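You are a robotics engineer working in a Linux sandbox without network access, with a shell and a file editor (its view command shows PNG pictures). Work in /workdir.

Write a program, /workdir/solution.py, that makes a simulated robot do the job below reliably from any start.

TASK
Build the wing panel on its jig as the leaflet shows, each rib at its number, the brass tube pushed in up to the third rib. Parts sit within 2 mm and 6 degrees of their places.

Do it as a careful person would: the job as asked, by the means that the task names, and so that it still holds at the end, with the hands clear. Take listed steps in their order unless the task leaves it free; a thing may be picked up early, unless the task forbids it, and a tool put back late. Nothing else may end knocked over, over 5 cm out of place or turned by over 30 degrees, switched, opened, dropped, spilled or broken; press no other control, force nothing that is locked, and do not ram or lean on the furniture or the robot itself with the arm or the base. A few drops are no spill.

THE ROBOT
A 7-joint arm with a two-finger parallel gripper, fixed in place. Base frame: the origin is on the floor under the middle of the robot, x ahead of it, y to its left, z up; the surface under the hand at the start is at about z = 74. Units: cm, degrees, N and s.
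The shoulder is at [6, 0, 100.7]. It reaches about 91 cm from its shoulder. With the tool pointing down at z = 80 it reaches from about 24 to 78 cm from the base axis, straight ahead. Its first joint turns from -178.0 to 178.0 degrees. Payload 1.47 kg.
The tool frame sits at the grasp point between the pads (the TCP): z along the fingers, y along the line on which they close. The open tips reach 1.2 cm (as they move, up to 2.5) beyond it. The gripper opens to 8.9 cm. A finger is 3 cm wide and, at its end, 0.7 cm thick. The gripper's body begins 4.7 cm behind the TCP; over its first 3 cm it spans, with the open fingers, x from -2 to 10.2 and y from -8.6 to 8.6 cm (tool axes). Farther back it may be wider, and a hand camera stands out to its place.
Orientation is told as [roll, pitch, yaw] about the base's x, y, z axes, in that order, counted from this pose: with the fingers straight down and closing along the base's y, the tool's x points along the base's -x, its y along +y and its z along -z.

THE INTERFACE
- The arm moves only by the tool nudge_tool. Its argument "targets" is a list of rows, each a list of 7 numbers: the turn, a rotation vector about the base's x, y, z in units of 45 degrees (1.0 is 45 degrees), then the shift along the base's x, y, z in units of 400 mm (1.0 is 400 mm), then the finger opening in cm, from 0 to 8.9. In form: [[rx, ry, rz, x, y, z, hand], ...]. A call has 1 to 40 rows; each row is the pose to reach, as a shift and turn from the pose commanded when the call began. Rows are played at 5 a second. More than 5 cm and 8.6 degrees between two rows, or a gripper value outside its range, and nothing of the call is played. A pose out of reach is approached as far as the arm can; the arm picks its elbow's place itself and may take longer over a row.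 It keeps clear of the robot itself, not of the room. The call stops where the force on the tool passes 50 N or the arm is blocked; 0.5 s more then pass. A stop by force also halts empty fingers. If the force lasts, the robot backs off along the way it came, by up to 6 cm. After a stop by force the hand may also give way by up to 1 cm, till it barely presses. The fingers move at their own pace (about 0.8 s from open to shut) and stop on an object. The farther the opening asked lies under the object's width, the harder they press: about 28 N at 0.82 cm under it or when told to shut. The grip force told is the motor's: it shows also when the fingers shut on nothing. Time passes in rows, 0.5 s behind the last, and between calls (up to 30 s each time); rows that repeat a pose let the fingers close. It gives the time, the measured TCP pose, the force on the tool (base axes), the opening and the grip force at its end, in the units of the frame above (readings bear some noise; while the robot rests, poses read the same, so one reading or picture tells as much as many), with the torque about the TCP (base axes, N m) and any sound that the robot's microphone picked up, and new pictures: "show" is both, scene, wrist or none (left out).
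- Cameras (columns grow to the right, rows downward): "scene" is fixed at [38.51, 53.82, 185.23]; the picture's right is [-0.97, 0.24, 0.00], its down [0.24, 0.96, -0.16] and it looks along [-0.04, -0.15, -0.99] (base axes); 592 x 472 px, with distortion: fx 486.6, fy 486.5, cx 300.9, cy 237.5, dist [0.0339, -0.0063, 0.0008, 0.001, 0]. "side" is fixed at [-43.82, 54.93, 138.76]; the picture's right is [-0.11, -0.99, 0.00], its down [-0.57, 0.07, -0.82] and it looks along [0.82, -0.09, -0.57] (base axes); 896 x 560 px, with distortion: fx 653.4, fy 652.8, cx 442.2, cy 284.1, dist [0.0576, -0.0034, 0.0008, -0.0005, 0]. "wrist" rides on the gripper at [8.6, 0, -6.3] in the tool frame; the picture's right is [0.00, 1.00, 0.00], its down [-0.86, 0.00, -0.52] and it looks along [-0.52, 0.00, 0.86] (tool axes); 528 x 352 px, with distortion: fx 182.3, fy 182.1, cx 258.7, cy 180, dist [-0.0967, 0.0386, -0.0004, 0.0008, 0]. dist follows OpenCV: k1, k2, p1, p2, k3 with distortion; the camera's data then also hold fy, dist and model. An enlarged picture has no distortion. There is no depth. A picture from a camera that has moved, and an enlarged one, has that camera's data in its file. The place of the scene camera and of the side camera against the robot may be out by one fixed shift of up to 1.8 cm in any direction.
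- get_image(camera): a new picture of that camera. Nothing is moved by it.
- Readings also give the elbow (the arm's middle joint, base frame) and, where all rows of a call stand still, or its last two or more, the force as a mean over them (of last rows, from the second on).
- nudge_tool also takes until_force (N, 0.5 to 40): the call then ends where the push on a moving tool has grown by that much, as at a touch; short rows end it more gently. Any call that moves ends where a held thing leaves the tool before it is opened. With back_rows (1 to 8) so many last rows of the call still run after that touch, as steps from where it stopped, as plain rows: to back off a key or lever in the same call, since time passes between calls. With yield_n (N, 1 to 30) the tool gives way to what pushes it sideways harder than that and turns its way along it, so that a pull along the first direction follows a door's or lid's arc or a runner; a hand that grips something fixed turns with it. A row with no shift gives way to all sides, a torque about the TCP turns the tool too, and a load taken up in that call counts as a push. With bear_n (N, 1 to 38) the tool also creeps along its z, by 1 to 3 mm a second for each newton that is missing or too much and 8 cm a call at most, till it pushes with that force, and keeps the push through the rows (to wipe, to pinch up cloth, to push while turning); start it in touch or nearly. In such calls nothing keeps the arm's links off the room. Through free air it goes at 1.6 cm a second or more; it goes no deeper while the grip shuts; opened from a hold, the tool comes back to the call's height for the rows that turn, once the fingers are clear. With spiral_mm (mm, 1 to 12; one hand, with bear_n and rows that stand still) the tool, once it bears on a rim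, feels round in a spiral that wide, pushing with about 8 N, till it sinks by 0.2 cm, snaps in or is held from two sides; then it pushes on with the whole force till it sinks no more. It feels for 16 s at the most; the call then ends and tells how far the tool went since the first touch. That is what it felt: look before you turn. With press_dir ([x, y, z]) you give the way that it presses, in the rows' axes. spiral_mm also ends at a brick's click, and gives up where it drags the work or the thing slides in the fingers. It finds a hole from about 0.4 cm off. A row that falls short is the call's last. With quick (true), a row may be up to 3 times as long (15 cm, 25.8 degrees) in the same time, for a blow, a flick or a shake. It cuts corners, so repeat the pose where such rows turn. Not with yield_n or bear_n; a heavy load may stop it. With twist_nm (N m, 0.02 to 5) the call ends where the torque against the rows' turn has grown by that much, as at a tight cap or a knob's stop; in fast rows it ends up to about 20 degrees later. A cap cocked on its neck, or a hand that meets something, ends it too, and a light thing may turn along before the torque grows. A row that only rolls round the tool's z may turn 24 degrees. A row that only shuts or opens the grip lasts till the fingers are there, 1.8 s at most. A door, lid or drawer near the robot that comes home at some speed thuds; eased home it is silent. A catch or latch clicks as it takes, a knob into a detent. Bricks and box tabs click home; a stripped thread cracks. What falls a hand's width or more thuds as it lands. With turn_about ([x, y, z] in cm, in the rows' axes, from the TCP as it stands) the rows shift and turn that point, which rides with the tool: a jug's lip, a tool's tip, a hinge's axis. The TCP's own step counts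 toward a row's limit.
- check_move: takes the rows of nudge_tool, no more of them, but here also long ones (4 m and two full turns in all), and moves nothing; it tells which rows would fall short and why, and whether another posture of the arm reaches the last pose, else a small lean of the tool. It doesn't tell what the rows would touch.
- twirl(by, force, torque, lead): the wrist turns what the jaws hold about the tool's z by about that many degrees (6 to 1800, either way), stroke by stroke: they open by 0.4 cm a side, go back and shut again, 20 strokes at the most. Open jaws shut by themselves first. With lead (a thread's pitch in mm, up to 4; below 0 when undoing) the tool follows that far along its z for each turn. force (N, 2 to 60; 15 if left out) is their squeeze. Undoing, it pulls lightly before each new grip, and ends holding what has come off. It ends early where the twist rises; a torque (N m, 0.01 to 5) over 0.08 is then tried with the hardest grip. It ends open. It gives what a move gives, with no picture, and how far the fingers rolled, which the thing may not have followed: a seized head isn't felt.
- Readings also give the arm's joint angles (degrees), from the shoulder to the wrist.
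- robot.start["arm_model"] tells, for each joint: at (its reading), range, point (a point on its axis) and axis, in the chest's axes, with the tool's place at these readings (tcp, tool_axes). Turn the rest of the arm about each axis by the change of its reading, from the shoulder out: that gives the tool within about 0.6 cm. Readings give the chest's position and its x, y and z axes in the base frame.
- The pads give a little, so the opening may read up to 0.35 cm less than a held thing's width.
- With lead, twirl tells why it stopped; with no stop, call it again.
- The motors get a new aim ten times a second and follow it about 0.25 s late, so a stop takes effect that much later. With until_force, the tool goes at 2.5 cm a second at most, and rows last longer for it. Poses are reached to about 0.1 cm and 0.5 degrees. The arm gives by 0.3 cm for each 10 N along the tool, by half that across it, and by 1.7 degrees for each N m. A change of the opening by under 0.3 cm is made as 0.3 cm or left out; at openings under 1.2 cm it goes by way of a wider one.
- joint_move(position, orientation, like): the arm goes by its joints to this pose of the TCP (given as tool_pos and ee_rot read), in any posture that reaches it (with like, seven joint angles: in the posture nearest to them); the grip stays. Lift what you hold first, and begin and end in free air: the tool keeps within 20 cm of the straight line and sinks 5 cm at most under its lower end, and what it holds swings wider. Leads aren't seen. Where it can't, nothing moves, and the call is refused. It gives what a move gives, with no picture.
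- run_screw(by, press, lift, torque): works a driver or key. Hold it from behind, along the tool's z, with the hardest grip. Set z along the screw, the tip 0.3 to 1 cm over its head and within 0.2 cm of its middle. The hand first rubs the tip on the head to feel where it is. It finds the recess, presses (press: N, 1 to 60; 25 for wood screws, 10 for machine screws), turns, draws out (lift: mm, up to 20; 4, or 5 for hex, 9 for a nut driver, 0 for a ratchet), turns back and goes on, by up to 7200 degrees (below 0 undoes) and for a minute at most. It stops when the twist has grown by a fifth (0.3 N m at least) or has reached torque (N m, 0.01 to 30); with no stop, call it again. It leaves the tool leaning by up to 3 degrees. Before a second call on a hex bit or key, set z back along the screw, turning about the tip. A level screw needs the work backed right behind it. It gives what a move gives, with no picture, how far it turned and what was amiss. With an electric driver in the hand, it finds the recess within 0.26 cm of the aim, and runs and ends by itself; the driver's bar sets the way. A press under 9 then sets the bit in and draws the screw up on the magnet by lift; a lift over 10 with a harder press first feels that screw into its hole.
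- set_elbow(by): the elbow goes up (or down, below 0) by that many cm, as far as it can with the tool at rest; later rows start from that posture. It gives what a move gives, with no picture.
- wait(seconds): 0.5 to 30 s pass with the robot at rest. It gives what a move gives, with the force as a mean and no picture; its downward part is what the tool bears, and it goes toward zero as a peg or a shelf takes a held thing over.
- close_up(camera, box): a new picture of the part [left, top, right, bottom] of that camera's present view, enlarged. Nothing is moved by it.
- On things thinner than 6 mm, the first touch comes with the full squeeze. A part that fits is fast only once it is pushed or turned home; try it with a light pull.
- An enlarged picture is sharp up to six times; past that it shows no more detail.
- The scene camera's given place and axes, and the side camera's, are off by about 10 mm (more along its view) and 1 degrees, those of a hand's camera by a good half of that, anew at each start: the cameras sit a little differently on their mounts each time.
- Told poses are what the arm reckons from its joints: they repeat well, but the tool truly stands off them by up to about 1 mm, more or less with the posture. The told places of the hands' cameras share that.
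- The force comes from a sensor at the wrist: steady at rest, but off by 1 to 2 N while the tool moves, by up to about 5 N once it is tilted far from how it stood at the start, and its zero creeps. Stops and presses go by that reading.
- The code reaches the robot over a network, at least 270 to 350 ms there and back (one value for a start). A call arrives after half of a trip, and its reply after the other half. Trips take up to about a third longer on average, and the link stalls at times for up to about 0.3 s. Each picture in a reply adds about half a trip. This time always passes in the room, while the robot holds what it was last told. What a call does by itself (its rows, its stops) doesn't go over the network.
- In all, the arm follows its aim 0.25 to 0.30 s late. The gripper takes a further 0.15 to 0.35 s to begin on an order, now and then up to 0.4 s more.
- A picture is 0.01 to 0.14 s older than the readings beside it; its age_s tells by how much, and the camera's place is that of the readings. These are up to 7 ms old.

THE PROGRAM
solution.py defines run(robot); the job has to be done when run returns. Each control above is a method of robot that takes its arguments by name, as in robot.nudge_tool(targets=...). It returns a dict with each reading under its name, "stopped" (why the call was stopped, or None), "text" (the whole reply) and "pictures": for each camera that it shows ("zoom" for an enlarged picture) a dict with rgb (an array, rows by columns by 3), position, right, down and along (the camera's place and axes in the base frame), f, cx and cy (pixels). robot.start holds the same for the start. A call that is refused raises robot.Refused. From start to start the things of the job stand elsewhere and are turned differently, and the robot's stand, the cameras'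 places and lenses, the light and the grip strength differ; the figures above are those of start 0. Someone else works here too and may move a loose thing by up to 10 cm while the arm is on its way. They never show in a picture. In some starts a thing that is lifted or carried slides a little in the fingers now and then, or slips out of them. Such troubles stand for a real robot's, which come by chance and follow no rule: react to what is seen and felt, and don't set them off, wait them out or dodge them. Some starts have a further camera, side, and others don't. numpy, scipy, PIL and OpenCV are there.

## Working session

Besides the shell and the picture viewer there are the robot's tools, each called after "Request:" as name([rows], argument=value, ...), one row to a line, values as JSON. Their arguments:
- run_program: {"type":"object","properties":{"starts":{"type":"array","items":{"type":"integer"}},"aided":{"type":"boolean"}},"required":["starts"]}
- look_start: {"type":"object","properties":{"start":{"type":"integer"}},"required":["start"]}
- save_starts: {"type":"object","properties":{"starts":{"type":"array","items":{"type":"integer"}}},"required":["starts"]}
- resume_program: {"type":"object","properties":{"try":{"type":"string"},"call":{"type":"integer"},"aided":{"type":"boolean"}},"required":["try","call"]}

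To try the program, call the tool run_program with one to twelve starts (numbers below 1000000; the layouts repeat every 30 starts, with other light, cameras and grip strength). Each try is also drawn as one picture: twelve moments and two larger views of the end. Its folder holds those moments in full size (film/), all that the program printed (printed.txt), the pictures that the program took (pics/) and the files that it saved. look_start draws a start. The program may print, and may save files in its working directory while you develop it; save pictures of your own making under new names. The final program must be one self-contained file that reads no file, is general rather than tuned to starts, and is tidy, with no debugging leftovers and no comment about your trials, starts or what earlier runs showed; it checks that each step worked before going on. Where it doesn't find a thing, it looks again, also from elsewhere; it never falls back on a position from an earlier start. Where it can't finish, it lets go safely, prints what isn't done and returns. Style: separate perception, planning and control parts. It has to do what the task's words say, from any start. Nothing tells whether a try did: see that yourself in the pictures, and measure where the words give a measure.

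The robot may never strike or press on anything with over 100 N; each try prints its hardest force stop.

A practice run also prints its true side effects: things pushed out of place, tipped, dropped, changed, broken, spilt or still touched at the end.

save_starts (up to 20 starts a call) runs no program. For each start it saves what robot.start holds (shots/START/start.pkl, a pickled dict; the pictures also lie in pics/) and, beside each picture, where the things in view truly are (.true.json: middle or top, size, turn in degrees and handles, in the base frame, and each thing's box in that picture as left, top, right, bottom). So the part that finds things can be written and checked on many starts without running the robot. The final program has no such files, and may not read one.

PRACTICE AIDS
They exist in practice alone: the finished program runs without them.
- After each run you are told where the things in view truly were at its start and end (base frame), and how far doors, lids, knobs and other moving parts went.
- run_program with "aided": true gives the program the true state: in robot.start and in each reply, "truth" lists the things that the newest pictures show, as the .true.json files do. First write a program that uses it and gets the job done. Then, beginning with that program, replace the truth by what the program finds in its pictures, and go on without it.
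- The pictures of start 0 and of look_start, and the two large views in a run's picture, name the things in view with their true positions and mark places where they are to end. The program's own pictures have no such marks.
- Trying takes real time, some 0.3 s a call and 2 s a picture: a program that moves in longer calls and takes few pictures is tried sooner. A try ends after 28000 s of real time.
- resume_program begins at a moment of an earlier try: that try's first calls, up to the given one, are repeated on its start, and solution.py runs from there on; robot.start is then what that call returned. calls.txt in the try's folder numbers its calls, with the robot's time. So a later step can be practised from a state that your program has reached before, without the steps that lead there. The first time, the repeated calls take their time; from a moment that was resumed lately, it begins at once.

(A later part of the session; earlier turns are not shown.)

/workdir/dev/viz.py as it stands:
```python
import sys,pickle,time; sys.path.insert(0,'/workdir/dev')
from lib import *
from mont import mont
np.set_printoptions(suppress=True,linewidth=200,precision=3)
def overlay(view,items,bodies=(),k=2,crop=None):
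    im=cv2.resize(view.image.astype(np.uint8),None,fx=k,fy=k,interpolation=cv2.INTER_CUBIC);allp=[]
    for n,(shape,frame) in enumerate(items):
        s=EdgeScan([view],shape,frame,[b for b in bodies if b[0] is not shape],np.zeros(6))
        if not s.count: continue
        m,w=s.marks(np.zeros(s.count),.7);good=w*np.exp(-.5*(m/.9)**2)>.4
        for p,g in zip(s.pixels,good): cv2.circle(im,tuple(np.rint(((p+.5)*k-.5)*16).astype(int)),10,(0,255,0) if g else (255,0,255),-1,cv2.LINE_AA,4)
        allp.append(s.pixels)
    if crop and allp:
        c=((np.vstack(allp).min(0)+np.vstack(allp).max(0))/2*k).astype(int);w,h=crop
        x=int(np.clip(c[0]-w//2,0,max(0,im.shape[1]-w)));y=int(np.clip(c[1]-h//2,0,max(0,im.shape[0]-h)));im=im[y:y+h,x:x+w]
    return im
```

```bash
cd /workdir; cat src/60_control.py src/70_scout.py
```

```text
# ======================================================================================
# Control
# ======================================================================================

class Arm:
    """Moves the tool through poses given in the board's frame."""

    def __init__(self, robot):
        self.robot = robot
        self.board = np.eye(4)                  # the board's pose in the base frame
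        self._read(robot.start)
        self.home = pose(self._measured[:3, 3], Rotation.from_matrix(
            np.transpose(np.dot(robot.start["arm_model"]["tool_axes"], robot.start["chest axes"]))).as_matrix())
        self._aim = self.home
        self.opening = self.width

    def _read(self, reply):
        axes = Rotation.from_euler("xyz", reply["ee_rot"], degrees=True).as_matrix() @ np.diag([-1.0, 1.0, -1.0])
        self._measured = pose(reply["tool_pos"], axes)
        self._force = np.array(reply.get("mean force", reply["wrist_force"]), float)
        self.width = reply["grip_width"]
        self.joints = reply["joint angles"]

    @property
    def tool(self):
        return inverse(self.board) @ self._measured

    @property
    def aim(self):
        return inverse(self.board) @ self._aim

    @property
    def force(self):
        return self._force @ self.board[:3, :3]

    def _rows(self, goals):
        spins = Rotation.from_matrix([goal[:3, :3] @ self._aim[:3, :3].T for goal in goals]).as_rotvec(degrees=True)
        return [[float(value) for value in (*spin / 45, *(goal[:3, 3] - self._aim[:3, 3]) / 40, self.opening)]
                for spin, goal in zip(spins, goals)]

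    def _play(self, goals, **options):
        """Plays one row for each pose. Tells whether they ran to their end."""
        try:
            reply = self.robot.nudge_tool(targets=self._rows(goals), **options)
        except self.robot.Refused as refusal:
            raise Trouble(f"the robot refused a move: {refusal}") from None
        self._read(reply)
        short = any(key.startswith("out of reach") for key in reply)
        if short or reply["stopped"] or "stopped" in reply["text"]:
            self._aim = self._measured
            if "left the tool" in reply["text"]:
                raise Slip("it slipped out of the fingers")
            if short:
                raise Trouble("the arm does not reach there")
            return False
        self._aim = goals[-1]
        return True

    def can_follow(self, poses):
        chosen = np.unique(np.linspace(0, len(poses) - 1, 40).round().astype(int))
        try:
            reply = self.robot.check_move(targets=self._rows([self.board @ poses[k] for k in chosen]))
        except self.robot.Refused:
            return False
        return "would fall short" not in reply["text"]

    def follow(self, poses, stride=4.0, guard=None, rest=1):
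        """Goes through the poses in rows of `stride` cm. With a guard it stops at a touch of that
        force and returns False."""
        goals, last = [], self._aim
        for goal in poses:
            goal = self.board @ goal
            distance, angle = gap(last, goal)
            count = int(np.ceil(max(distance / stride, angle / min(8.0, 4 * stride), 0.01)))
            goals += [blend(last, goal, (k + 1) / count) for k in range(count)]
            last = goal
        goals += [last] * rest
        while goals:
            count = next((k for k, goal in enumerate(goals[:40]) if gap(self._aim, goal)[1] > 165), 40)
            if not self._play(goals[:count], **({"until_force": guard} if guard else {})):
                if guard:
                    return False
                raise Trouble("the arm was stopped on its way")
            goals = goals[count:]
        return True

    def settle(self, goal, stride=2.0):
        """Goes to a pose in free air, and takes out what is left of the error."""
        self.follow([goal], stride)
        for _ in range(2):
            distance, angle = gap(self.tool, goal)
            if distance < 0.05 and angle < 0.2:
                break
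            self._aim = self._measured
            self.follow([goal], stride)

    def steer(self, point, place, guard):
        """Takes a point that rides with the tool along x to the place, in short steps that each take
        out some of the error so far. Returns False at a touch."""
        start = carry(self.tool, point)[0]
        for x in np.linspace(start, place[0], 2 + int(abs(place[0] - start) / 0.6))[1:]:
            error = (x, *place[1:]) - carry(self.tool, point)
            if not self.follow([shift(*error * (1, 0.4, 0.4)) @ self.aim], 0.3, guard):
                return False
        return True

    def change_posture(self, goal, joints):
        """Goes to a pose in free air by the joints, into the posture nearest to those joint angles."""
        goal = self.board @ goal
        angles = Rotation.from_matrix(goal[:3, :3] @ np.diag([-1.0, 1.0, -1.0])).as_euler("xyz", degrees=True)
        try:
            self._read(self.robot.joint_move(position=goal[:3, 3].tolist(), orientation=angles.tolist(), like=joints))
        except self.robot.Refused:
            return
        self._aim = self._measured

    def set_fingers(self, opening):
        self.opening = float(np.clip(opening, 0, WIDE_OPEN))
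        self._play([self._aim] * 3)
        for _ in range(3):
            before = self.width
            if abs(self.width - self.opening) < 0.1:
                break
            self._play([self._aim] * 2)
            if abs(self.width - before) < 0.06:
                break


class Pilot:
    """Takes the hand, and what it holds, from place to place."""

    def __init__(self, robot, parts):
        model = robot.start["arm_model"]
        self.arm = Arm(robot)
        self.eye = Eye(robot, self.arm)
        self.planner = Planner(model, parts)
        self._shoulder = np.array(robot.start["chest position"]) + model["point"][1]
        self.held = None        # the part in the fingers
        self.hold = None        # its pose in the tool's frame

    def set_board(self, board):
        self.arm.board = board
        self.planner.shoulder = carry(inverse(board), self._shoulder)

    def _way(self, goal):
        arm = self.arm
        twist = wrap(self.planner.twist(arm.aim) + arm.joints[-1]) - arm.joints[-1]
        if self.held:
            return self.planner.way(arm.aim, twist, goal, arm.width, (self.held.shape, self.hold))
        return self.planner.way(arm.aim, twist, goal, WIDE_OPEN)

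    def travel(self, goal):
        """Goes up, across and down to above the goal, or to the goal if that is high enough.
        An empty hand opens on the way, which clears the camera's view."""
        self.unwind()
        poses = self._way(goal)
        if poses[0][2, 3] > self.arm.aim[2, 3] + 0.3:
            self.arm.follow(poses[:1], 1.5, rest=0)
        if not self.held:
            self.arm.opening = WIDE_OPEN
        self.arm.follow(poses, 3.0 if self.held else 4.5)

    def unwind(self):
        """Takes an empty hand back to a plain posture if the shoulder's joints have wound up against each other."""
        arm, home = self.arm, self.planner.clear_pose()
        if not self.held and (abs(arm.joints[0]) > 130 or abs(arm.joints[2]) > 100):
            aloft = self.planner.aloft(arm.aim)
            with contextlib.suppress(Trouble):
                arm.follow([aloft, raised(aloft, max(0.0, home[2, 3] - 6 - aloft[2, 3]))], 2.0)
            if arm.tool[2, 3] > aloft[2, 3] - 1:
                direction = bearing(carry(arm.board, home[:3, 3]) - self._shoulder)
                arm.change_posture(home, [float(direction), 10.0, 0.0, 95.0, 0.0, 75.0, 0.0])

    def can_do(self, move):
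        """Asks the robot whether the arm gets through the whole of a move."""
        grasp = move.grasp
        there, goal = grasp.tool(move.part.pose), move.target @ grasp.grip
        onward = self.planner.way(there, self.planner.twist(there), goal, grasp.width, (move.part.shape, inverse(grasp.grip)))
        return self.arm.can_follow([*self._way(there), there, *onward, goal])

    def look_from(self, target, headings, distance, leans=(0,)):
        """Brings the camera to look at the target. Tells whether that could be done."""
        tool = self.planner.viewpoint(self.eye.mount, np.array(target, float), headings, distance, leans)
        for _ in range(0 if tool is None else 2):
            with contextlib.suppress(Trouble):
                self.travel(tool)
                return True
        return False

    def jig_offset(self):
        """The jig's pose as the arm's readings have it from here."""
        view = self.eye.wide()
        bodies = [(part.shape, part.pose) for part in self.planner.parts if part.pose is not None]
        if self.held:
            bodies.append((self.held.shape, view.tool @ self.hold))
        fit = fit_shape([view], JIG, np.eye(4), (0.08, 0.08, 0.03, 0.04, 0.04, 0.15), bodies)
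        return fit.pose if fit.match > 0.4 else np.eye(4)

    def near_views(self, part, frame):
        """Enlarged pictures of a part at or under the fingers."""
        points = carry(frame, part.shape.points[::5])
        if part.kind in SMALL:
            return [self.eye.close(points)]
        ahead = carry(inverse(self.arm.tool), points)[:, 0]
        groups = [points[ahead > 1.5], points[ahead < (0 if part.kind == "rib" else 1.5)]]
        return [self.eye.close(group, 0.5) for group in groups if len(group)]


# ======================================================================================
# Looking about
# ======================================================================================

GOOD_MATCH = 0.45
SEARCH_STOPS = (24, 43, 0, -22, -40)        # along the board
THREE_SIDES = ((180, 160, 200, 135), (90, 110, 70), (0, 20, 45))


class Scout:
    """Finds the jig and the parts, and measures the parts where they sit."""

    def __init__(self, robot, pilot, parts):
        self.robot, self.pilot, self.parts = robot, pilot, parts
        self.arm, self.eye = pilot.arm, pilot.eye

    def of_kind(self, *kinds):
        return [part for part in self.parts if part.kind in kinds]

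    # ---------------------------------------------------------------- the jig

    def sight_jig(self):
        """Brings the camera over the jig and corrects the board's pose by what it sees."""
        views = [View(picture) for picture in self.robot.start["pictures"].values()]
        for distance in (30, 38, 34):
            self.pilot.set_board(find_board(views))
            self.pilot.look_from((0, 4, JIG_TOP), (90,), distance)
            view = self.eye.wide()
            fit = find_jig(view, np.eye(4))
            if fit.match > GOOD_MATCH:
                self.pilot.set_board(self.arm.board @ shift(*fit.pose[:3, 3]) @ turn("z", bearing(fit.pose[:3, 0])))
                return
            view.camera = view.told
            views = [view, View(self.robot.get_image(camera="scene")["pictures"]["scene"])]
        raise Trouble("the jig was not found")

    def calibrate(self):
        """Finds the board's exact pose and how the camera sits on the hand."""
        arm = self.arm
        sightings = []
        for x, heading, lean in ((0, 180, 0), (6, 135, 0), (0, 90, 15), (-6, 45, 0), (0, 0, 0), (0, 90, 0)):
            if self.pilot.look_from((x, 6.5, JIG_TOP), (heading,), 21, (lean,)):
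                view = self.eye.wide()
                fit = find_jig(view, np.eye(4))
                if fit.match > GOOD_MATCH:
                    sightings.append((view, fit.pose))
        if len(sightings) < 4:
            raise Trouble("the jig was not seen clearly enough")
        above = shift(0, 7, JIG_TOP + finger_reach(0) + 2) @ hand(90)
        self.pilot.travel(above)
        arm.set_fingers(0)
        arm.follow([above], 0.5, guard=4)
        if arm.follow([raised(above, -4)], 0.12, guard=3):
            raise Trouble("the jig's top was not felt")
        level = arm.tool[2, 3] - finger_reach(0) - JIG_TOP
        self.eye.mount, correction = calibrate(sightings, self.eye.mount, level)
        self.pilot.set_board(arm.board @ correction)

    # ---------------------------------------------------------------- the parts, where they are kept

    def survey_ribs(self):
        sightings = {}
        for stands in np.reshape(STANDS, (-1, 2)):
            if self.pilot.look_from((stands.mean(), 6, 1.8), (180, 160), 19, (-10, 0)):
                view = self.eye.close([(x, y, z) for x in stands for y in (-3, 15) for z in (0.6, 3)], 0.5)
                sightings.update({x: [view] for x in stands})
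        for rib, frame in name_ribs(sightings, self.of_kind("rib")).items():
            rib.pose = frame

    def survey_rods(self):
        self.pilot.look_from((0, -11, RACK_TOP), (90,), 21, (20,))
        wide = self.eye.wide()
        ends = [self.eye.close([(x * side, y, 1.5) for x in (11, 19.5) for y in (-16, -5)], 0.5) for side in (-1, 1)]
        for kind, guess in reversed(scan_rack(wide)):
            part = next((part for part in self.of_kind(kind) if part.pose is None), None)
            if part:
                fit = fit_part(ends, part, guess, resting_play(part), FURNITURE)
                if fit.match > 0.35:
                    part.pose = fit.pose

    def survey_tube(self):
        tube, = self.of_kind("tube")
        self.pilot.look_from(CRADLE, (90, 45), 17)
        view = self.eye.close(CRADLE + tube.shape.corners, 1.5)
        fit = fit_part([view], tube, shift(*CRADLE), resting_play(tube), FURNITURE)
        if fit.match > GOOD_MATCH:
            tube.pose = fit.pose

    def survey(self):
        self.survey_rods()
        self.survey_tube()
        self.survey_ribs()
        self.search(self.of_kind(*SMALL)[::-1], SEARCH_STOPS[:2])

    # ---------------------------------------------------------------- the parts, anywhere

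    def look_around(self, points, margin, distance):
        """Enlarged pictures of the points from up to three sides."""
        middle = (np.min(points, axis=0) + np.max(points, axis=0)) / 2
        return [self.eye.close(points, margin) for headings in THREE_SIDES if self.pilot.look_from(middle, headings, distance)]

    def examine(self, part, guess):
        """Looks closely at where a part is thought to be, and gives it its pose if it is there."""
        points = carry(guess, part.shape.corners)
        views = self.look_around(points, 2.2, max(17, 0.6 * np.ptp(points, axis=0).max()))
        if len(views) > 1:
            part.pose = locate(views, part, guess, surroundings(self.parts, part))

    def search(self, parts, stops):
        """Looks for the parts from over one stop after another."""
        for x in stops:
            missing = [part for part in parts if part.pose is None]
            views = self.look_around([(x + dx, y, 0) for dx in (-15, 15) for y in (-17, 17)], 1, 28) if missing else []
            for part in missing if views else ():
                silhouettes, tried = Silhouettes(views, part, surroundings(self.parts)), []
                while part.pose is None and len(tried) < 3 and (guesses := silhouettes.poses(tried)):
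                    self.examine(part, guesses[0])
                    tried.append(landmarks(part, guesses[0])[1])

    def find(self, part):
        """Looks for a part where it was last known to be, and then all over the bench."""
        part.pose, stops = None, SEARCH_STOPS
        if part.trace is not None:
            self.examine(part, part.trace)
            x = float(np.clip(part.trace[0, 3], min(stops), max(stops)))
            stops = [x, *sorted(stops, key=lambda stop: abs(stop - x))]
        self.search([part], stops)
        if part.pose is None:
            raise Trouble(f"the {part.name} was not found")

    # ---------------------------------------------------------------- the parts on the jig

    def inspect(self, parts):
        """Measures parts against the jig, each from two directions or more, and notes whether they are seated."""
        points = np.vstack([carry(part.seat, part.shape.points) for part in parts])
        low, high = points[:, 0].min(), points[:, 0].max()
        stations = np.linspace(low + 4.5, high - 4.5, 2 + (len(parts) > 1)) if high - low > 15 else [(low + high) / 2]
        sides = [(135, -15), (45, -15)] if any(part.kind not in LONG for part in parts) else [(90, -15)]
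        sides += [(90, 45)] if any(part.kind in LONG for part in parts) else []
        views = []
        for k, x in enumerate(stations):
            near = points[np.abs(points[:, 0] - x) < 7.5]
            for heading, lean in sides[::-1 if k % 2 else 1]:
                if self.pilot.look_from((near.min(axis=0) + near.max(axis=0)) / 2, (heading, 90), 19, (lean, 0)):
                    view = self.eye.close(near)
                    view.camera = inverse(self.pilot.jig_offset()) @ view.camera
                    views.append(view)
        for part in parts:
            spread = np.r_[0.2, 0.2, 0.2, np.minimum(3, 12 / lever_arms(part.shape))]
            spread[3] *= part.kind not in LONG
            if part.kind == "tube":
                spread *= (1, 0.3, 0.2, 0, 0.2, 0.3)
            fit = fit_part(views, part, part.seat, spread, surroundings(self.parts, part))
            part.pose, part.trace = fit.pose if fit.match > 0.4 else None, part.seat
            part.done = is_seated(part)

    def review(self):
        """Checks all that has been seated; what seems amiss gets a second look of its own. A part
        with others seated on it can't have left its place, though a rib may have come to lean."""
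        seated = [part for part in self.parts if part.done]
        if seated:
            self.inspect(seated)
        for part in reversed(seated):
            if not part.done:
                self.inspect([part])
            if not part.done and not is_askew(part) and self.pilot.planner.is_built_in(part, part.seat):
                part.pose, part.done = part.seat, True
```

```bash
cd /workdir; cat dev/sh.sh; cat dev/hook.py | head -150; ls runs/020_start30 | head -30; grep -n "joiner" runs/020_start30/debug.txt | head -60
```

```text
#!/bin/bash
grep -v jig_offset /workdir/runs/$1/debug.txt | awk '/TRUTH|PRINT|!!|MOVE|inspect|locate|search|move ok|TOUCH|Error|File|FORCED/' | cut -c1-${W:-190}

# ---------------- development harness (not part of the final program)
import pickle as _pk, os as _os, sys as _sys, time as _time
np.set_printoptions(suppress=True, linewidth=220, precision=2)
_seen = []
def watch(truth):
    if _job is None or _job.pilot.planner.shoulder is None: return
    for t in truth:
        if not all(k in t for k in ('size', 'tilt', 'centre')) or t['name'] in ('wing board',): continue
        c = np.array(t['centre'], float); L = round(max(t['size']), 1)
        same = [o for o in _seen if o['name'] == t['name'] and abs(o['L'] - L) < .35]
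        o = min(same, key=lambda o: np.linalg.norm(o['c'] - c), default=None)
        if o is None or (len(same) < 2 and ('spar' in t['name'] or 'stringer' in t['name']) and np.linalg.norm(o['c'] - c) > 1.5 and sum(x['name'] == t['name'] for x in truth) > 1):
            _seen.append(dict(name=t['name'], L=L, c=c, tilt=t['tilt'])); continue
        d = np.linalg.norm(o['c'] - c)
        if d > .135 or abs(o['tilt'] - t['tilt']) >= 2:
            B = inverse(_job.pilot.arm.board)
            if not _job.pilot.held or (d < 1.0 and _job.pilot.held.kind != 'tube') or (t['name'] != 'joiner tube' and _job.pilot.held.kind == 'tube'): dbg('  WATCH', t['name'], L, carry(B, o['c']).round(2), '->', carry(B, c).round(2), 'tilt', o['tilt'], '->', t['tilt'])
            o.update(c=c, tilt=t['tilt'])
_job = None
class Spy:
    def __init__(s, robot, n=0):
        s._r = robot; s.start = robot.start; s.Refused = robot.Refused; s.n = n; s.clock = 0; s.last = None; s.truth = None
    def __getattr__(s, name):
        f = getattr(s._r, name)
        def call(**kw):
            s.n += 1; r = f(**kw); s.clock = r.get('clock', s.clock)
            if 'tool_pos' in r: s.last = {k: v for k, v in r.items() if k != 'pictures'}
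            if r.get('truth'): s.truth = r['truth']; watch(r['truth'])
            for l in r['text'].split('\n'):
                if ('stopped' in l and 'as much as was asked' not in l) or 'sound' in l or 'heard' in l or ('reach' in l and 'every row' not in l) or 'fall short' in l: dbg('  !!', l[:200])
            return r
        return call
_log = open('debug.txt', 'w'); _spy = None; _fits = []
def dbg(*a): print(f'[{_spy.n if _spy else 0}]', *a, file=_log, flush=True)
_print = print
def print(*a, **k):
    if 'file' in k or str(a[0]).startswith(('undone', 'GAVE', 'Stopped')): _print(*a, **k)
    if 'file' not in k: dbg('PRINT', *a)
def _pv(v):
    if not hasattr(v, 'vid'):
        _pv.k = getattr(_pv, 'k', 0) + 1; v.vid = _pv.k
        _os.makedirs('views', exist_ok=True); cv2.imwrite(f'views/{v.vid}.png', v.image.astype(np.uint8), [cv2.IMWRITE_PNG_COMPRESSION, 1])
    d = {k: x for k, x in v.__dict__.items() if k not in ('image', 'screens')}
    d['screens'] = [(_sn(s), f) for s, f in v.screens]
    return d
_names = {}
def _sn(s):
    for k, x in globals().items():
        if x is s: return k
    return _names.get(id(s), '?')
_fit0 = fit_shape; _quiet = 0
def fit_shape(views, shape, guess, spread, bodies=(), **kw):
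    f = _fit0(views, shape, guess, spread, bodies, **kw); fr = _sys._getframe(1); who = fr.f_code.co_name
    if who == '<genexpr>': who = fr.f_back.f_code.co_name
    if who in ('fit_widening', 'fit_ends'): who = who[4:8] + '/' + fr.f_back.f_back.f_code.co_name
    if not _quiet and who not in ('find_jig', 'name_ribs', 'best_pose', 'fit_apart', '<listcomp>', 'max'):
        _fits.append(dict(who=who, views=[_pv(v) for v in views], shape=_sn(shape), guess=guess, spread=spread, bodies=[(_sn(s), x) for s, x in bodies], pose=f.pose))
        dbg(f'  fit#{len(_fits)-1}', who, _sn(shape), 'd', step_of(inverse(guess) @ f.pose), 'm', round(f.match, 2), f.count)
    return f
_lo0 = locate
def locate(views, part, guess, bodies):
    global _quiet
    t = _time.process_time(); _quiet += 1
    try: f = _lo0(views, part, guess, bodies)
    finally: _quiet -= 1
    _fits.append(dict(who='locate', views=[_pv(v) for v in views], shape=_sn(part.shape), part=part.name, guess=guess, spread=None, bodies=[(_sn(s), x) for s, x in bodies], pose=guess if f is None else f))
    dbg(f'  fit#{len(_fits)-1} locate', part.name, 'guess', step_of(guess).round(1), '->', None if f is None else step_of(f).round(1), 't', round(_time.process_time() - t, 1)); return f
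_si0 = Silhouettes.__init__
def _si(s, views, part, bodies):
    if not _quiet:
        _fits.append(dict(who='search', views=[_pv(v) for v in views], part=part.name, bodies=[(_sn(x), y) for x, y in bodies])); dbg(f'  fit#{len(_fits)-1} search', part.name)
    _si0(s, views, part, bodies)
Silhouettes.__init__ = _si
_fo0 = Arm.follow
def _follow(s, poses, stride=4.0, guard=None, rest=1, **kw):
    r = _fo0(s, poses, stride, guard, rest, **kw)
    if (guard and not r) or np.abs(s.force).max() > 3: dbg('  move', 'ok' if r else 'TOUCH', 'at', s.tool[:3, 3], 'togo', poses[-1][:3, 3] - s.tool[:3, 3], 'f', s.force.round(1), 'w', s.width)
    return r
Arm.follow = _follow
_co0 = Fitter.carry_out
def _carry_out(s, m):
    t = m.grasp.tool(m.part.pose)
    dbg('MOVE', m.part.name, m.action if m.action == 'seat' else f'{m.action} to {step_of(m.target).round(1)}', 'from', step_of(m.part.pose).round(1), 'grip', m.grasp.grip[:3, 3].round(1), 'hd', round(split_heading(t)[0]), 'tilt', split_heading(t)[1].round(), 'op', round(m.opening, 1))
    return _co0(s, m)
Fitter.carry_out = _carry_out
_in0 = Job.advance
def _advance(s, part):
    checkpoint(s, f'{s.parts.index(part)}_{s.steps[part]}'); dbg('==', part.name, 'step', s.steps[part], 'clock', _spy.clock, 'cpu', round(_time.process_time()), 'joints', np.round(s.pilot.arm.joints)); _in0(s, part)
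Job.advance = _advance
_su0 = Scout.survey
def _survey(s):
    checkpoint(_job, 'cal'); _su0(s); show_state(_job)
Scout.survey = _survey
def checkpoint(job, tag):
    a = job.pilot.arm; p = job.pilot
    _pk.dump(dict(n=_spy.n, start={k: v for k, v in _spy.start.items()} if tag == 'cal' or not _os.path.exists('cp_cal.pkl') else 'cp_cal', board=a.board, aim=a._aim, opening=a.opening, mount=p.eye.mount, last=_spy.last,
                  parts=[(x.pose, x.trace, x.done) for x in job.parts], held=job.parts.index(p.held) if p.held else None, hold=p.hold, shaken=job.shaken, biases=job.fitter.biases), open(f'cp_{tag}.pkl', 'wb'))
    _pk.dump(_fits, open('fits.pkl', 'wb'))
    with open('cps.txt', 'a') as f: f.write(f'{tag} {_spy.n}\n')
def make_job(robot, cp=None):
    global _spy, _job
    _spy = Spy(robot)
    if cp:
        d = _pk.load(open('/workdir/runs/' + cp + '.pkl', 'rb')); _spy.n = d['n']
        _spy.start = _pk.load(open('/workdir/runs/' + cp.split('/')[0] + '/cp_cal.pkl', 'rb'))['start'] if d['start'] == 'cp_cal' else d['start']
    job = _job = Job(_spy); p = job.pilot
    for x in job.parts: _names.setdefault(id(x.shape), x.name)
    if cp:
        p.set_board(d['board']); p.arm._aim = d['aim']; p.arm.opening = d['opening']; p.eye.mount = d['mount']
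        p.arm._read(d['last']); _spy.last = d['last']
        for x, v in zip(job.parts, d['parts']): x.pose, x.trace, x.done = v
        job.shaken, job.fitter.biases = d['shaken'], d['biases']
        if d['held'] is not None: p.held, p.hold = job.parts[d['held']], d['hold']
    return job
def show_state(job):
    p = job.pilot
    dbg('board', step_of(p.arm.board), 'mount', step_of(inverse(p.eye.told_mount) @ p.eye.mount), 'shoulder', p.planner.shoulder)
    dbg('   ', *[f'{x.name}: {None if x.pose is None else step_of(x.pose).round(1)[:6 if x.kind in SMALL else 2]};' for x in job.parts])
def guarded(job, f):
    try: f()
    except Trouble as t: print('Stopped', t)
    except Exception:
        import traceback; dbg(traceback.format_exc()); _print('CRASH', traceback.format_exc()[-100:])
    finally: checkpoint(job, 'end')
    print('undone:', [x.name for x in job.parts if not x.done][:4])
_ho0 = hole_offset
def hole_offset(*a):
    r = _ho0(*a); dbg('  HOLE', r); return r
_bu0 = Fitter.butt
def _butt(s, t):
    r = _bu0(s, t); dbg('  BUTT', round(r, 3)); return r
Fitter.butt = _butt
calls.txt
cp_0_1.pkl
cp_10_1.pkl
cp_10_2.pkl
cp_10_3.pkl
cp_10_4.pkl
cp_10_5.pkl
cp_10_6.pkl
cp_10_7.pkl
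cp_11_1.pkl
cp_11_2.pkl
cp_11_3.pkl
cp_11_4.pkl
cp_11_5.pkl
cp_11_6.pkl
cp_11_7.pkl
cp_11_8.pkl
cp_12_1.pkl
cp_13_1.pkl
cp_13_2.pkl
cp_14_1.pkl
cp_14_10.pkl
cp_14_11.pkl
cp_14_2.pkl
cp_14_3.pkl
cp_14_4.pkl
cp_14_5.pkl
cp_14_6.pkl
cp_14_7.pkl
cp_14_8.pkl
12:[25]   fit#10 wide/survey_tube joiner tube d [-0.    0.04 -0.   -0.    0.   -0.01] m 0.78 174
22:[60]     lower spar: [  0.1 -12. ]; rib W1: [30.7  2. ]; rib W2: [-30.7   2. ]; rib W3: [-41.2   2. ]; rib W4: [41.1  2. ]; rib W5: [-25.6   2. ]; rib W6: [35.9  2. ]; rib W7: None; rib W8: [25.5  2. ]; servo mount: [ 17.3 -11.7   0.6  -0.3   0.3  17.9]; servo: [ 49.4  -2.9  -0.9 -75.4  60.8 -60.7]; rear stringer: [-0.  -5.9]; front stringer: [ 0.1 -8.9]; upper spar: [  0.1 -15.1]; joiner tube: [-31.9 -11. ];
1118:[1340] == joiner tube step 1 clock 2637.1 cpu 304 joints [ 16.  58.  56.  57. -41.  98.  16.]
1123:[1341] MOVE joiner tube lay to [-32.  -11.    1.4   0.    0.  180. ] from [-31.9 -11.    1.4  -0.    0.   -0. ] grip [-0.   0.   1.9] hd 180 tilt [-0.  0.  0.] op 1.9
1136:[1344]   fit#352 wide/sight_closely joiner tube d [ 0.   -0.02  0.    0.    0.01  0.02] m 0.57 205
1137:[1344]   fit#353 wide/sight_closely joiner tube d [ 0.   -0.01 -0.15 -0.    1.13  0.09] m 0.68 201
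1139:[1344]   TRUTH sighted joiner tube [-0.05  0.01  0.25] tilt 15 yaw -45.0 ft [76.5, 77.3] at [-31.9 -11.    1.5]
1172:[1352]   TRUTH gripped joiner tube [-0.05  0.    0.25] tilt 15 yaw -44.0 ft [76.5, 77.3] at [-31.9 -11.    1.5]
1243:[1369]   fit#355 locate joiner tube guess [-32.  -11.    1.3  -0.    0.1   0.1] -> [-32.3 -11.    1.4   0.   -0.    0.1] t 2.2
1244:[1369]   TRUTH examined joiner tube [0.2  0.05 0.11] tilt 15 yaw 135.0 ft [76.5, 77.3] at [-32.1 -11.    1.5]
1245:[1369] == joiner tube step 2 clock 2698.9 cpu 307 joints [ 54.  41.  47.  93. -33.  61. 155.]
1260:[1372] MOVE joiner tube lay to [-32.  -11.    1.4   0.    0.  180. ] from [-32.3 -11.    1.4   0.   -0.    0.1] grip [0.  0.  1.9] hd 0 tilt [-0.  0.  0.] op 1.9
1273:[1375]   fit#356 wide/sight_closely joiner tube d [ 0.   -0.01 -0.01 -0.    0.01 -0.07] m 0.51 205
1274:[1375]   fit#357 wide/sight_closely joiner tube d [ 0.   -0.02 -0.17  0.   -0.65 -0.04] m 0.65 199
1276:[1375]   TRUTH sighted joiner tube [0.21 0.07 0.28] tilt 15 yaw 135.0 ft [76.5, 77.3] at [-32.1 -11.    1.5]
1309:[1383]   TRUTH gripped joiner tube [0.21 0.04 0.28] tilt 15 yaw 135.0 ft [76.5, 77.3] at [-32.1 -11.    1.5]
1375:[1399]   fit#359 locate joiner tube guess [-32.  -11.    1.2  -0.    0.2   0.3] -> [-32.4 -11.    1.4  -0.    0.1   0.3] t 3.8
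1376:[1399]   TRUTH examined joiner tube [0.25 0.03 0.1 ] tilt 15 yaw -45.0 ft [76.5, 77.3] at [-32.2 -11.    1.5]
1377:[1399] == joiner tube step 3 clock 2752.3 cpu 311 joints [ 54.  41.  46.  92. -32.  61. 154.]
1392:[1402] MOVE joiner tube lay to [-32.  -11.    1.4   0.    0.  180. ] from [-32.4 -11.    1.4  -0.    0.1   0.3] grip [-0.   0.   1.9] hd 0 tilt [ 0. -0.  0.] op 1.9
1405:[1405]   fit#360 wide/sight_closely joiner tube d [ 0.   -0.01  0.01 -0.   -0.02  0.09] m 0.57 206
1406:[1405]   fit#361 wide/sight_closely joiner tube d [ 0.   -0.01 -0.11  0.   -1.08  0.14] m 0.68 206
1408:[1405]   TRUTH sighted joiner tube [0.25 0.04 0.2 ] tilt 15 yaw -45.0 ft [76.5, 77.3] at [-32.2 -11.    1.5]
1437:[1412]   WATCH joiner tube 12.0 [-32.2  -10.96   1.5 ] -> [-32.2  -10.96   1.5 ] tilt 15 -> 12
1442:[1413]   TRUTH gripped joiner tube [0.25 0.02 0.2 ] tilt 12 yaw -45.0 ft [76.5, 77.3] at [-32.2 -11.    1.5]
1480:[1422]   WATCH joiner tube 12.0 [-32.27 -10.89   1.5 ] -> [-32.27 -10.89   1.5 ] tilt 12 -> 15
1509:[1429]   fit#363 locate joiner tube guess [-32.1 -10.9   1.3   0.    0.   -0.2] -> [-32.5 -10.9   1.5   0.    0.5  -0.4] t 3.6
1510:[1429]   TRUTH examined joiner tube [0.23 0.03 0.05] tilt 15 yaw 135.0 ft [76.5, 77.3] at [-32.3 -10.9   1.5]
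1511:[1429] == joiner tube step 4 clock 2807.1 cpu 316 joints [ 56.  40.  44.  92. -31.  61. 154.]
1516:[1430] MOVE joiner tube thread to [-14.2   1.7   3.7   0.    0.    0. ] from [-32.5 -10.9   1.5   0.    0.5  -0.4] grip [-6.2 -0.   2. ] hd 180 tilt [0. 0. 0.] op 1.9
1529:[1433]   fit#364 wide/sight_closely joiner tube d [ 0.   -0.   -0.01  0.   -0.01  0.12] m 0.55 187
1530:[1433]   fit#365 wide/sight_closely joiner tube d [ 0.   -0.01  0.05  0.01  1.05  0.28] m 0.65 187
1532:[1433]   TRUTH sighted joiner tube [0.2  0.04 0.  ] tilt 15 yaw 135.0 ft [76.5, 77.3] at [-32.3 -10.9   1.5]
1561:[1440]   TRUTH gripped joiner tube [0.2  0.05 0.  ] tilt 15 yaw 135.0 ft [76.5, 77.3] at [-32.3 -10.9   1.5]
1579:[1444] PRINT joiner tube: the arm does not reach there
1605:[1450]   WATCH joiner tube 12.0 [-31.84 -11.04   1.6 ] -> [-31.77 -10.96   1.5 ] tilt 15 -> 15
1606:[1450] == joiner tube step 5 clock 2852.1 cpu 316 joints [ 84.  47.  14.  79. -12.  56. -35.]
1635:[1457]   fit#367 locate joiner tube guess [-32.1 -11.    1.6  -0.   -0.1  -0.3] -> [-32.  -11.    1.4  -0.    0.    0. ] t 4.1
1636:[1457]   TRUTH examined joiner tube [0.27 0.04 0.05] tilt 15 yaw 135.0 ft [76.5, 77.3] at [-31.8 -11.    1.5]
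1796:[1484] == joiner tube step 6 clock 2910.8 cpu 346 joints [ 14.  12.  30. 148.  10. -24. -14.]
1805:[1486] MOVE joiner tube lay to [-32.  -11.    1.4   0.    0.  180. ] from [-32.  -11.    1.4  -0.    0.    0. ] grip [-0.   0.   1.9] hd -180 tilt [ 0. -0.  0.] op 1.9
1818:[1489]   fit#405 wide/sight_closely joiner tube d [ 0.   -0.01 -0.    0.    0.01 -0.  ] m 0.55 204
1819:[1489]   fit#406 wide/sight_closely joiner tube d [-0.   -0.   -0.07  0.    0.2  -0.  ] m 0.6 205
1821:[1489]   TRUTH sighted joiner tube [0.24 0.05 0.12] tilt 15 yaw 135.0 ft [76.5, 77.3] at [-31.8 -11.    1.5]
1850:[1496]   WATCH joiner tube 12.0 [-31.77 -10.96   1.5 ] -> [-31.84 -11.04   1.5 ] tilt 15 -> 17
1855:[1497]   TRUTH gripped joiner tube [ 0.17 -0.01  0.12] tilt 17 yaw 135.0 ft [76.5, 77.3] at [-31.8 -11.    1.5]
1893:[1506]   WATCH joiner tube 12.0 [-32.27 -10.89   1.5 ] -> [-32.27 -10.89   1.5 ] tilt 17 -> 15
1926:[1514]   fit#408 locate joiner tube guess [-32.  -10.9   1.4  -0.   -0.2  -0.2] -> [-32.4 -10.9   1.4   0.   -0.1   0. ] t 3.5
1927:[1514]   TRUTH examined joiner tube [0.14 0.05 0.1 ] tilt 15 yaw -45.0 ft [76.5, 77.3] at [-32.3 -10.9   1.5]
1928:[1514] == joiner tube step 7 clock 2995.0 cpu 350 joints [112.  34. -28.  94.  19.  57. 123.]
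1952:[1519] MOVE joiner tube lay to [-32.  -11.    1.4   0.    0.  180. ] from [-32.4 -10.9   1.4   0.   -0.1   0. ] grip [0.9 0.  1.9] hd 0 tilt [-0.  0.  0.] op 1.9
1965:[1522]   fit#409 wide/sight_closely joiner tube d [ 0.   -0.    0.   -0.   -0.01 -0.06] m 0.54 210
1966:[1522]   fit#410 wide/sight_closely joiner tube d [ 0.   -0.   -0.04  0.   -1.22  0.  ] m 0.68 204
1968:[1522]   TRUTH sighted joiner tube [0.14 0.05 0.14] tilt 15 yaw -45.0 ft [76.5, 77.3] at [-32.3 -10.9   1.5]
1997:[1529]   WATCH joiner tube 12.0 [-32.27 -10.89   1.5 ] -> [-32.2  -10.96   1.5 ] tilt 15 -> 9
2002:[1530]   TRUTH gripped joiner tube [0.21 0.02 0.14] tilt 9 yaw -45.0 ft [76.5, 77.3] at [-32.2 -11.    1.5]
2040:[1539]   WATCH joiner tube 12.0 [-32.13 -10.89   1.6 ] -> [-32.13 -10.89   1.5 ] tilt 10 -> 15
2069:[1546]   fit#412 locate joiner tube guess [-32.  -11.    1.4   0.   -0.2   0.3] -> [-32.2 -10.9   1.4   0.   -0.2   0.3] t 2.0
2070:[1546]   TRUTH examined joiner tube [0.04 0.05 0.08] tilt 15 yaw 135.0 ft [76.5, 77.3] at [-32.1 -10.9   1.5]
2071:[1546] == joiner tube step 8 clock 3050.6 cpu 353 joints [110.  33. -25.  94.  16.  56. 125.]
```

```bash
cd /workdir; sed -n 1118,1135p runs/020_start30/debug.txt | cut -c1-260; echo ...; sed -n 1511,1606p runs/020_start30/debug.txt | grep -v WATCH | cut -c1-240; sed -n 1796,1806p runs/020_start30/debug.txt | cut -c1-260; sed -n 1928,1952p runs/020_start30/debug.txt | grep -v WATCH| cut -c1-260; python3 tr.py 0 | head -5; grep -n "board" runs/020_start3*/debug.txt | cut -c1-250
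```

```text
[1340] == joiner tube step 1 clock 2637.1 cpu 304 joints [ 16.  58.  56.  57. -41.  98.  16.]
[1341]   WATCH spruce spar 36.0 [0.14 3.34 3.  ] -> [0.14 3.34 4.8 ] tilt 0 -> 0
[1341]   WATCH spruce spar 36.0 [0.14 3.34 4.8 ] -> [0.14 3.34 3.  ] tilt 0 -> 0
[1341]   WATCH carbon stringer 36.0 [0.07 7.52 4.  ] -> [0.2  0.16 4.4 ] tilt 0 -> 0
[1341]   WATCH carbon stringer 36.0 [0.2  0.16 4.4 ] -> [0.07 7.52 4.  ] tilt 0 -> 0
[1341] MOVE joiner tube lay to [-32.  -11.    1.4   0.    0.  180. ] from [-31.9 -11.    1.4  -0.    0.   -0. ] grip [-0.   0.   1.9] hd 180 tilt [-0.  0.  0.] op 1.9
[1342]   WATCH spruce spar 36.0 [0.14 3.34 3.  ] -> [0.14 3.34 4.8 ] tilt 0 -> 0
[1342]   WATCH spruce spar 36.0 [0.14 3.34 4.8 ] -> [0.14 3.34 3.  ] tilt 0 -> 0
[1342]   WATCH carbon stringer 36.0 [0.07 7.52 4.  ] -> [0.2  0.16 4.4 ] tilt 0 -> 0
[1342]   WATCH carbon stringer 36.0 [0.2  0.16 4.4 ] -> [0.07 7.52 4.  ] tilt 0 -> 0
[1343]   WATCH spruce spar 36.0 [0.14 3.34 3.  ] -> [0.14 3.34 4.8 ] tilt 0 -> 0
[1343]   WATCH spruce spar 36.0 [0.14 3.34 4.8 ] -> [0.14 3.34 3.  ] tilt 0 -> 0
[1343]   WATCH carbon stringer 36.0 [0.07 7.52 4.  ] -> [0.2  0.16 4.4 ] tilt 0 -> 0
[1343]   WATCH carbon stringer 36.0 [0.2  0.16 4.4 ] -> [0.07 7.52 4.  ] tilt 0 -> 0
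[1344]   WATCH spruce spar 36.0 [0.14 3.34 3.  ] -> [0.14 3.34 4.8 ] tilt 0 -> 0
[1344]   WATCH spruce spar 36.0 [0.14 3.34 4.8 ] -> [0.14 3.34 3.  ] tilt 0 -> 0
[1344]   WATCH carbon stringer 36.0 [0.07 7.52 4.  ] -> [0.2  0.16 4.4 ] tilt 0 -> 0
[1344]   WATCH carbon stringer 36.0 [0.2  0.16 4.4 ] -> [0.07 7.52 4.  ] tilt 0 -> 0
...
[1429] == joiner tube step 4 clock 2807.1 cpu 316 joints [ 56.  40.  44.  92. -31.  61. 154.]
[1430] MOVE joiner tube thread to [-14.2   1.7   3.7   0.    0.    0. ] from [-32.5 -10.9   1.5   0.    0.5  -0.4] grip [-6.2 -0.   2. ] hd 180 tilt [0. 0. 0.] op 1.9
[1433]   fit#364 wide/sight_closely joiner tube d [ 0.   -0.   -0.01  0.   -0.01  0.12] m 0.55 187
[1433]   fit#365 wide/sight_closely joiner tube d [ 0.   -0.01  0.05  0.01  1.05  0.28] m 0.65 187
[1433]   fit#366 ends/sight_closely ? d [ 0.03  0.   -0.    0.    0.    0.  ] m 0.68 29
[1433]   TRUTH sighted joiner tube [0.2  0.04 0.  ] tilt 15 yaw 135.0 ft [76.5, 77.3] at [-32.3 -10.9   1.5]
[1440]   TRUTH gripped joiner tube [0.2  0.05 0.  ] tilt 15 yaw 135.0 ft [76.5, 77.3] at [-32.3 -10.9   1.5]
[1444]   !! out of reach, approached as far as the arm can: row 1 (row 1: the arm is stretched; short by 0.5 cm and 0.0 degrees)
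[1444] PRINT joiner tube: the arm does not reach there
[1449]   move TOUCH at [-38.3  -10.99   3.63] togo [ 0.06 -0.01 -1.19] f [-0.4 -0.8  0.8] w 0.55
[1450] == joiner tube step 5 clock 2852.1 cpu 316 joints [ 84.  47.  14.  79. -12.  56. -35.]
[1484] == joiner tube step 6 clock 2910.8 cpu 346 joints [ 14.  12.  30. 148.  10. -24. -14.]
[1485]   WATCH spruce spar 36.0 [0.14 3.34 3.  ] -> [0.14 3.34 4.8 ] tilt 0 -> 0
[1485]   WATCH spruce spar 36.0 [0.14 3.34 4.8 ] -> [0.14 3.34 3.  ] tilt 0 -> 0
[1485]   WATCH carbon stringer 36.0 [0.07 7.52 3.9 ] -> [0.2  0.16 4.4 ] tilt 0 -> 0
[1485]   WATCH carbon stringer 36.0 [0.2  0.16 4.4 ] -> [0.07 7.52 3.9 ] tilt 0 -> 0
[1486]   WATCH spruce spar 36.0 [0.14 3.34 3.  ] -> [0.14 3.34 4.8 ] tilt 0 -> 0
[1486]   WATCH spruce spar 36.0 [0.14 3.34 4.8 ] -> [0.14 3.34 3.  ] tilt 0 -> 0
[1486]   WATCH carbon stringer 36.0 [0.07 7.52 3.9 ] -> [0.2  0.16 4.4 ] tilt 0 -> 0
[1486]   WATCH carbon stringer 36.0 [0.2  0.16 4.4 ] -> [0.07 7.52 3.9 ] tilt 0 -> 0
[1486] MOVE joiner tube lay to [-32.  -11.    1.4   0.    0.  180. ] from [-32.  -11.    1.4  -0.    0.    0. ] grip [-0.   0.   1.9] hd -180 tilt [ 0. -0.  0.] op 1.9
[1487]   WATCH spruce spar 36.0 [0.14 3.34 3.  ] -> [0.14 3.34 4.8 ] tilt 0 -> 0
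[1514] == joiner tube step 7 clock 2995.0 cpu 350 joints [112.  34. -28.  94.  19.  57. 123.]
[1515]   !! would fall short: row 14, 15, 16, 17, 18, 19 (row 14: the arm would meet the robot's body; short by 0.2 cm and 134.0 degrees; another posture of the arm reaches the last pose)
[1516]   !! would fall short: row 14, 15, 16, 17 (row 14: the arm would meet the robot's body; short by 0.0 cm and 126.0 degrees; another posture of the arm reaches the last pose)
[1518]   !! would fall short: row 14, 15, 16, 17 (row 14: the arm would meet the robot's body; short by 0.0 cm and 125.0 degrees; another posture of the arm reaches the last pose)
[1519] MOVE joiner tube lay to [-32.  -11.    1.4   0.    0.  180. ] from [-32.4 -10.9   1.4   0.   -0.1   0. ] grip [0.9 0.  1.9] hd 0 tilt [-0.  0.  0.] op 1.9
start 0 board [36.8 45.3] -45.0 74.0 shoulder in board [ 10.3 -53.8]
    servo mount [ 17.3 -11.7] 2.0 198.0 0
    aileron servo [49.4 -2.9] 0.6 282.0 90
    17.1@(30.7,5.9,0) 16.3@(-30.7,5.5,0) 15.6@(-41.1,5.2,0) 14.8@(41.1,4.7,0) 14.1@(-25.5,4.4,0) 13.4@(35.9,4.0,0) 12.6@(-35.9,3.7,0) 11.8@(25.5,3.3,0)
runs/020_start30/debug.txt:21:[60] board [ 36.64  45.33  75.4    0.     0.   -44.92] mount [-0.77 -0.14  0.13 -0.01  0.36 -0.25] shoulder [ 10.32 -53.74  25.31]
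runs/020_start31/debug.txt:20:[60] board [ 40.21  41.75  75.42   0.     0.   -45.01] mount [-0.42 -0.23  0.6   0.01  0.44 -0.36] shoulder [  5.35 -53.73  25.29]
runs/020_start32/debug.txt:19:[57] board [ 40.41  41.79  75.48   0.     0.   -44.91] mount [-0.3   0.27 -0.56  0.06  0.25 -0.15] shoulder [  5.13 -53.9   25.22]
runs/020_start33/debug.txt:18:[53] board [ 33.18  41.76  75.44   0.     0.   -44.96] mount [-0.22  0.3  -0.37  0.42  0.27 -0.22] shoulder [ 10.28 -48.76  25.26]
runs/020_start34/debug.txt:18:[53] board [ 22.71  45.31  75.42   0.     0.   -45.  ] mount [-0.49  0.07 -0.55  0.71 -0.22 -0.17] shoulder [ 20.21 -43.87  25.28]
runs/020_start35/debug.txt:19:[53] board [ 22.69  45.36  75.52   0.     0.   -45.1 ] mount [-0.25  0.44 -0.42  0.25 -1.11  0.23] shoulder [ 20.33 -43.85  25.18]
```

```bash
cd /workdir; grep -nE "^ *(143[0-9]|144[0-9]) " runs/020_start30/calls.txt | cut -c1-330; head -3 runs/020_start30/calls.txt | cut -c1-300; cat dev/aid.py dev/full.py dev/drop.py; cat dev/plan_test.py
```

```text
1430:1430 2811.7 s check_move
1431:1431 2817.2 s nudge_tool
1432:1432 2818.7 s nudge_tool
1433:1433 2819.0 s close_up
1434:1434 2821.7 s nudge_tool
1435:1435 2822.8 s nudge_tool
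1436:1436 2824.3 s nudge_tool
1437:1437 2825.7 s nudge_tool
1438:1438 2828.7 s nudge_tool
1439:1439 2830.9 s nudge_tool
1440:1440 2832.1 s nudge_tool
1441:1441 2833.7 s nudge_tool
1442:1442 2835.3 s nudge_tool
1443:1443 2838.8 s nudge_tool
1444:1444 2839.9 s nudge_tool
1445:1445 2842.5 s nudge_tool
1446:1446 2844.2 s nudge_tool
1447:1447 2845.5 s nudge_tool
1448:1448 2846.9 s nudge_tool
1449:1449 2850.2 s nudge_tool
1 5.8 s nudge_tool
2 6.1 s get_image
3 11.6 s nudge_tool
# logs the truth beside what the program believes; changes nothing
_TN={'rib':'panel rib','spar':'spruce spar','stringer':'carbon stringer','mount':'servo mount','servo':'aileron servo','tube':'joiner tube'}
def true_of(job, part, frame):
    c=carry(job.pilot.arm.board@frame,(part.shape.least+part.shape.most)/2); L=np.ptp(part.shape.corners,axis=0).max()
    T=[t for t in (_spy.truth or []) if t['name']==_TN[part.kind] and abs(max(t['size'])-L)<.35]
    if not T: return None,None
    t=min(T,key=lambda t:np.linalg.norm(t['centre']-c))
    return (np.array(t['centre'])-c)@(job.pilot.arm.board@frame)[:3,:3],t
def _tell(tag, part, frame):
    if frame is None: frame=part.seat; tag+=' (lost)'
    d,t=true_of(_job,part,frame)
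    if d is not None: dbg('  TRUTH',tag,part.name,d.round(2),'tilt',t['tilt'],'yaw',t['yaw'],'ft',t['foot_top_z'],'at',carry(inverse(_job.pilot.arm.board),t['centre']).round(1))
def _wrap(cls,name,after):
    f=getattr(cls,name)
    def g(s,*a):
        try: return f(s,*a)
        finally: after(s,*a)
    setattr(cls,name,g)
_wrap(Fitter,'grip',lambda s,m:s.pilot.held and _tell('gripped',s.pilot.held,s.arm.tool@s.pilot.hold))
_wrap(Pilot,'jig_offset',lambda s:s.held and _tell('in hand',s.held,s.arm.tool@s.hold))
_wrap(Fitter,'sight_closely',lambda s,p:_tell('sighted',p,p.pose))
_wrap(Scout,'examine',lambda s,p,g:_tell('examined',p,p.pose))
_wrap(Scout,'inspect',lambda s,ps:[_tell('inspected '+('OK' if p.done else 'BAD'),p,p.pose) for p in ps])
STEPS_PER_PART=12
def run(robot):
    job = make_job(robot)
    guarded(job, lambda: (job.build(), job.withdraw()))
# forced drops, for testing the recovery
_start = int(_os.getcwd().split('start')[-1])
exec(open('/workdir/dev/drops.txt').read())
_drops = dict(DROPS.get(_start, {}))
_tr0 = Pilot.travel
def _travel(s, goal):
    if s.held and s.held.name in _drops and _action[0] in ('seat', 'thread'):
        share = _drops.pop(s.held.name); a = s.arm
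        poses = s._way(goal); a.follow(poses[:1], 1.5, rest=0)
        k = share * (len(poses) - 1); i = min(int(k), len(poses) - 2)
        a.follow([*poses[:i + 1], blend(poses[i], poses[i + 1], k - i)], 3.0)
        dbg('FORCED drop', s.held.name, 'at', step_of(a.tool @ s.hold).round(1))
        a.set_fingers(a.width + 1.2); a.set_fingers(0)
        raise Slip('it slipped out of the fingers')
    return _tr0(s, goal)
Pilot.travel = _travel
_action = [None]
_co1 = Fitter.carry_out
def _co2(s, m):
    _action[0] = m.action; return _co1(s, m)
Fitter.carry_out = _co2
def run(robot):
    job = make_job(robot)
    def go():
        job.scout.sight_jig(); job.scout.calibrate(); job.scout.survey(); failed = []
        while (part := next((p for p in job.parts if not p.done and p not in failed), None)) and len(failed) < 2:
            if part.name == LAST.get(_start): break
            job.steps[part] += 1
            if job.steps[part] > 11:
                print('GAVE UP', part.name); failed.append(part)
                if part.pose is None: part.trace = None
                continue
            try: job.advance(part)
            except Trouble as t: job.recover(part, t)
            if all(p.done for p in job.parts): job.scout.review()
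        job.withdraw()
    guarded(job, go)
import sys; sys.path.insert(0,'/workdir/dev'); sys.path.insert(0,'/workdir')
from viz import *
import tr
def setup(s):
    T=tr.things(s); c,yaw,z=tr.board(T); B=shift(*c,z+1.5)@turn('z',yaw); parts=make_parts()
    st=pickle.load(open(f'/workdir/shots/{s}/start.pkl','rb')); pl=Planner(st['arm_model'],parts)
    pl.shoulder=carry(inverse(B),np.array(st['chest position'])+st['arm_model']['point'][1])
    for p,x in zip(parts[1:9],(30.7,-30.7,-41.1,41.1,-25.5,35.9,-35.9,25.5)): p.pose=shift(x,2,.6)
    for k,y,z in ((0,-12.2,1.5),(13,-15.3,1.5),(11,-5.9,1.45),(12,-9.1,1.45)): parts[k].pose=shift(0,y,z)
    parts[14].pose=shift(*CRADLE)
    for k,n in ((9,'servo mount'),(10,'aileron servo')):
        t=[t for t in T if t['name']==n]
        if not t: parts[k].pose=shift(30,-10,1.4 if k==10 else .55); continue
        t=t[0]
        parts[k].pose=shift(*carry(inverse(B),t['centre']))@turn('z',t['yaw']-yaw)@turn('x' if t['tilt']>80 else 'y',t['tilt'])
    return parts,pl
if __name__=='__main__':
  for s in sys.argv[1:]:
    parts,pl=setup(s); print('start',s,pl.shoulder.round(),[step_of(p.pose).round(1) for p in parts[9:11]]); out=[]
    for p in parts:
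        for k in range(6):
            t=time.time(); m=next(pl.moves(p),None)
            if m is None: print('  NONE',p.name); break
            tool=m.grasp.tool(m.part.pose)
            if m.action!="seat" or p.kind in SMALL: print("  ",m.part.name,m.action,step_of(m.target).round(1) if m.action!="seat" else "",m.grasp.grip[:3,3].round(1),round(split_heading(tool)[0]),split_heading(tool)[1].round(),round(m.opening,1),round(time.time()-t,1))
            else: out.append(f"{m.grasp.cost:.1f}/{m.opening:.1f}")
            m.part.pose=m.target
            if m.action=="seat": break
        p.pose=p.seat; p.done=True
    print('   ',*out)
```

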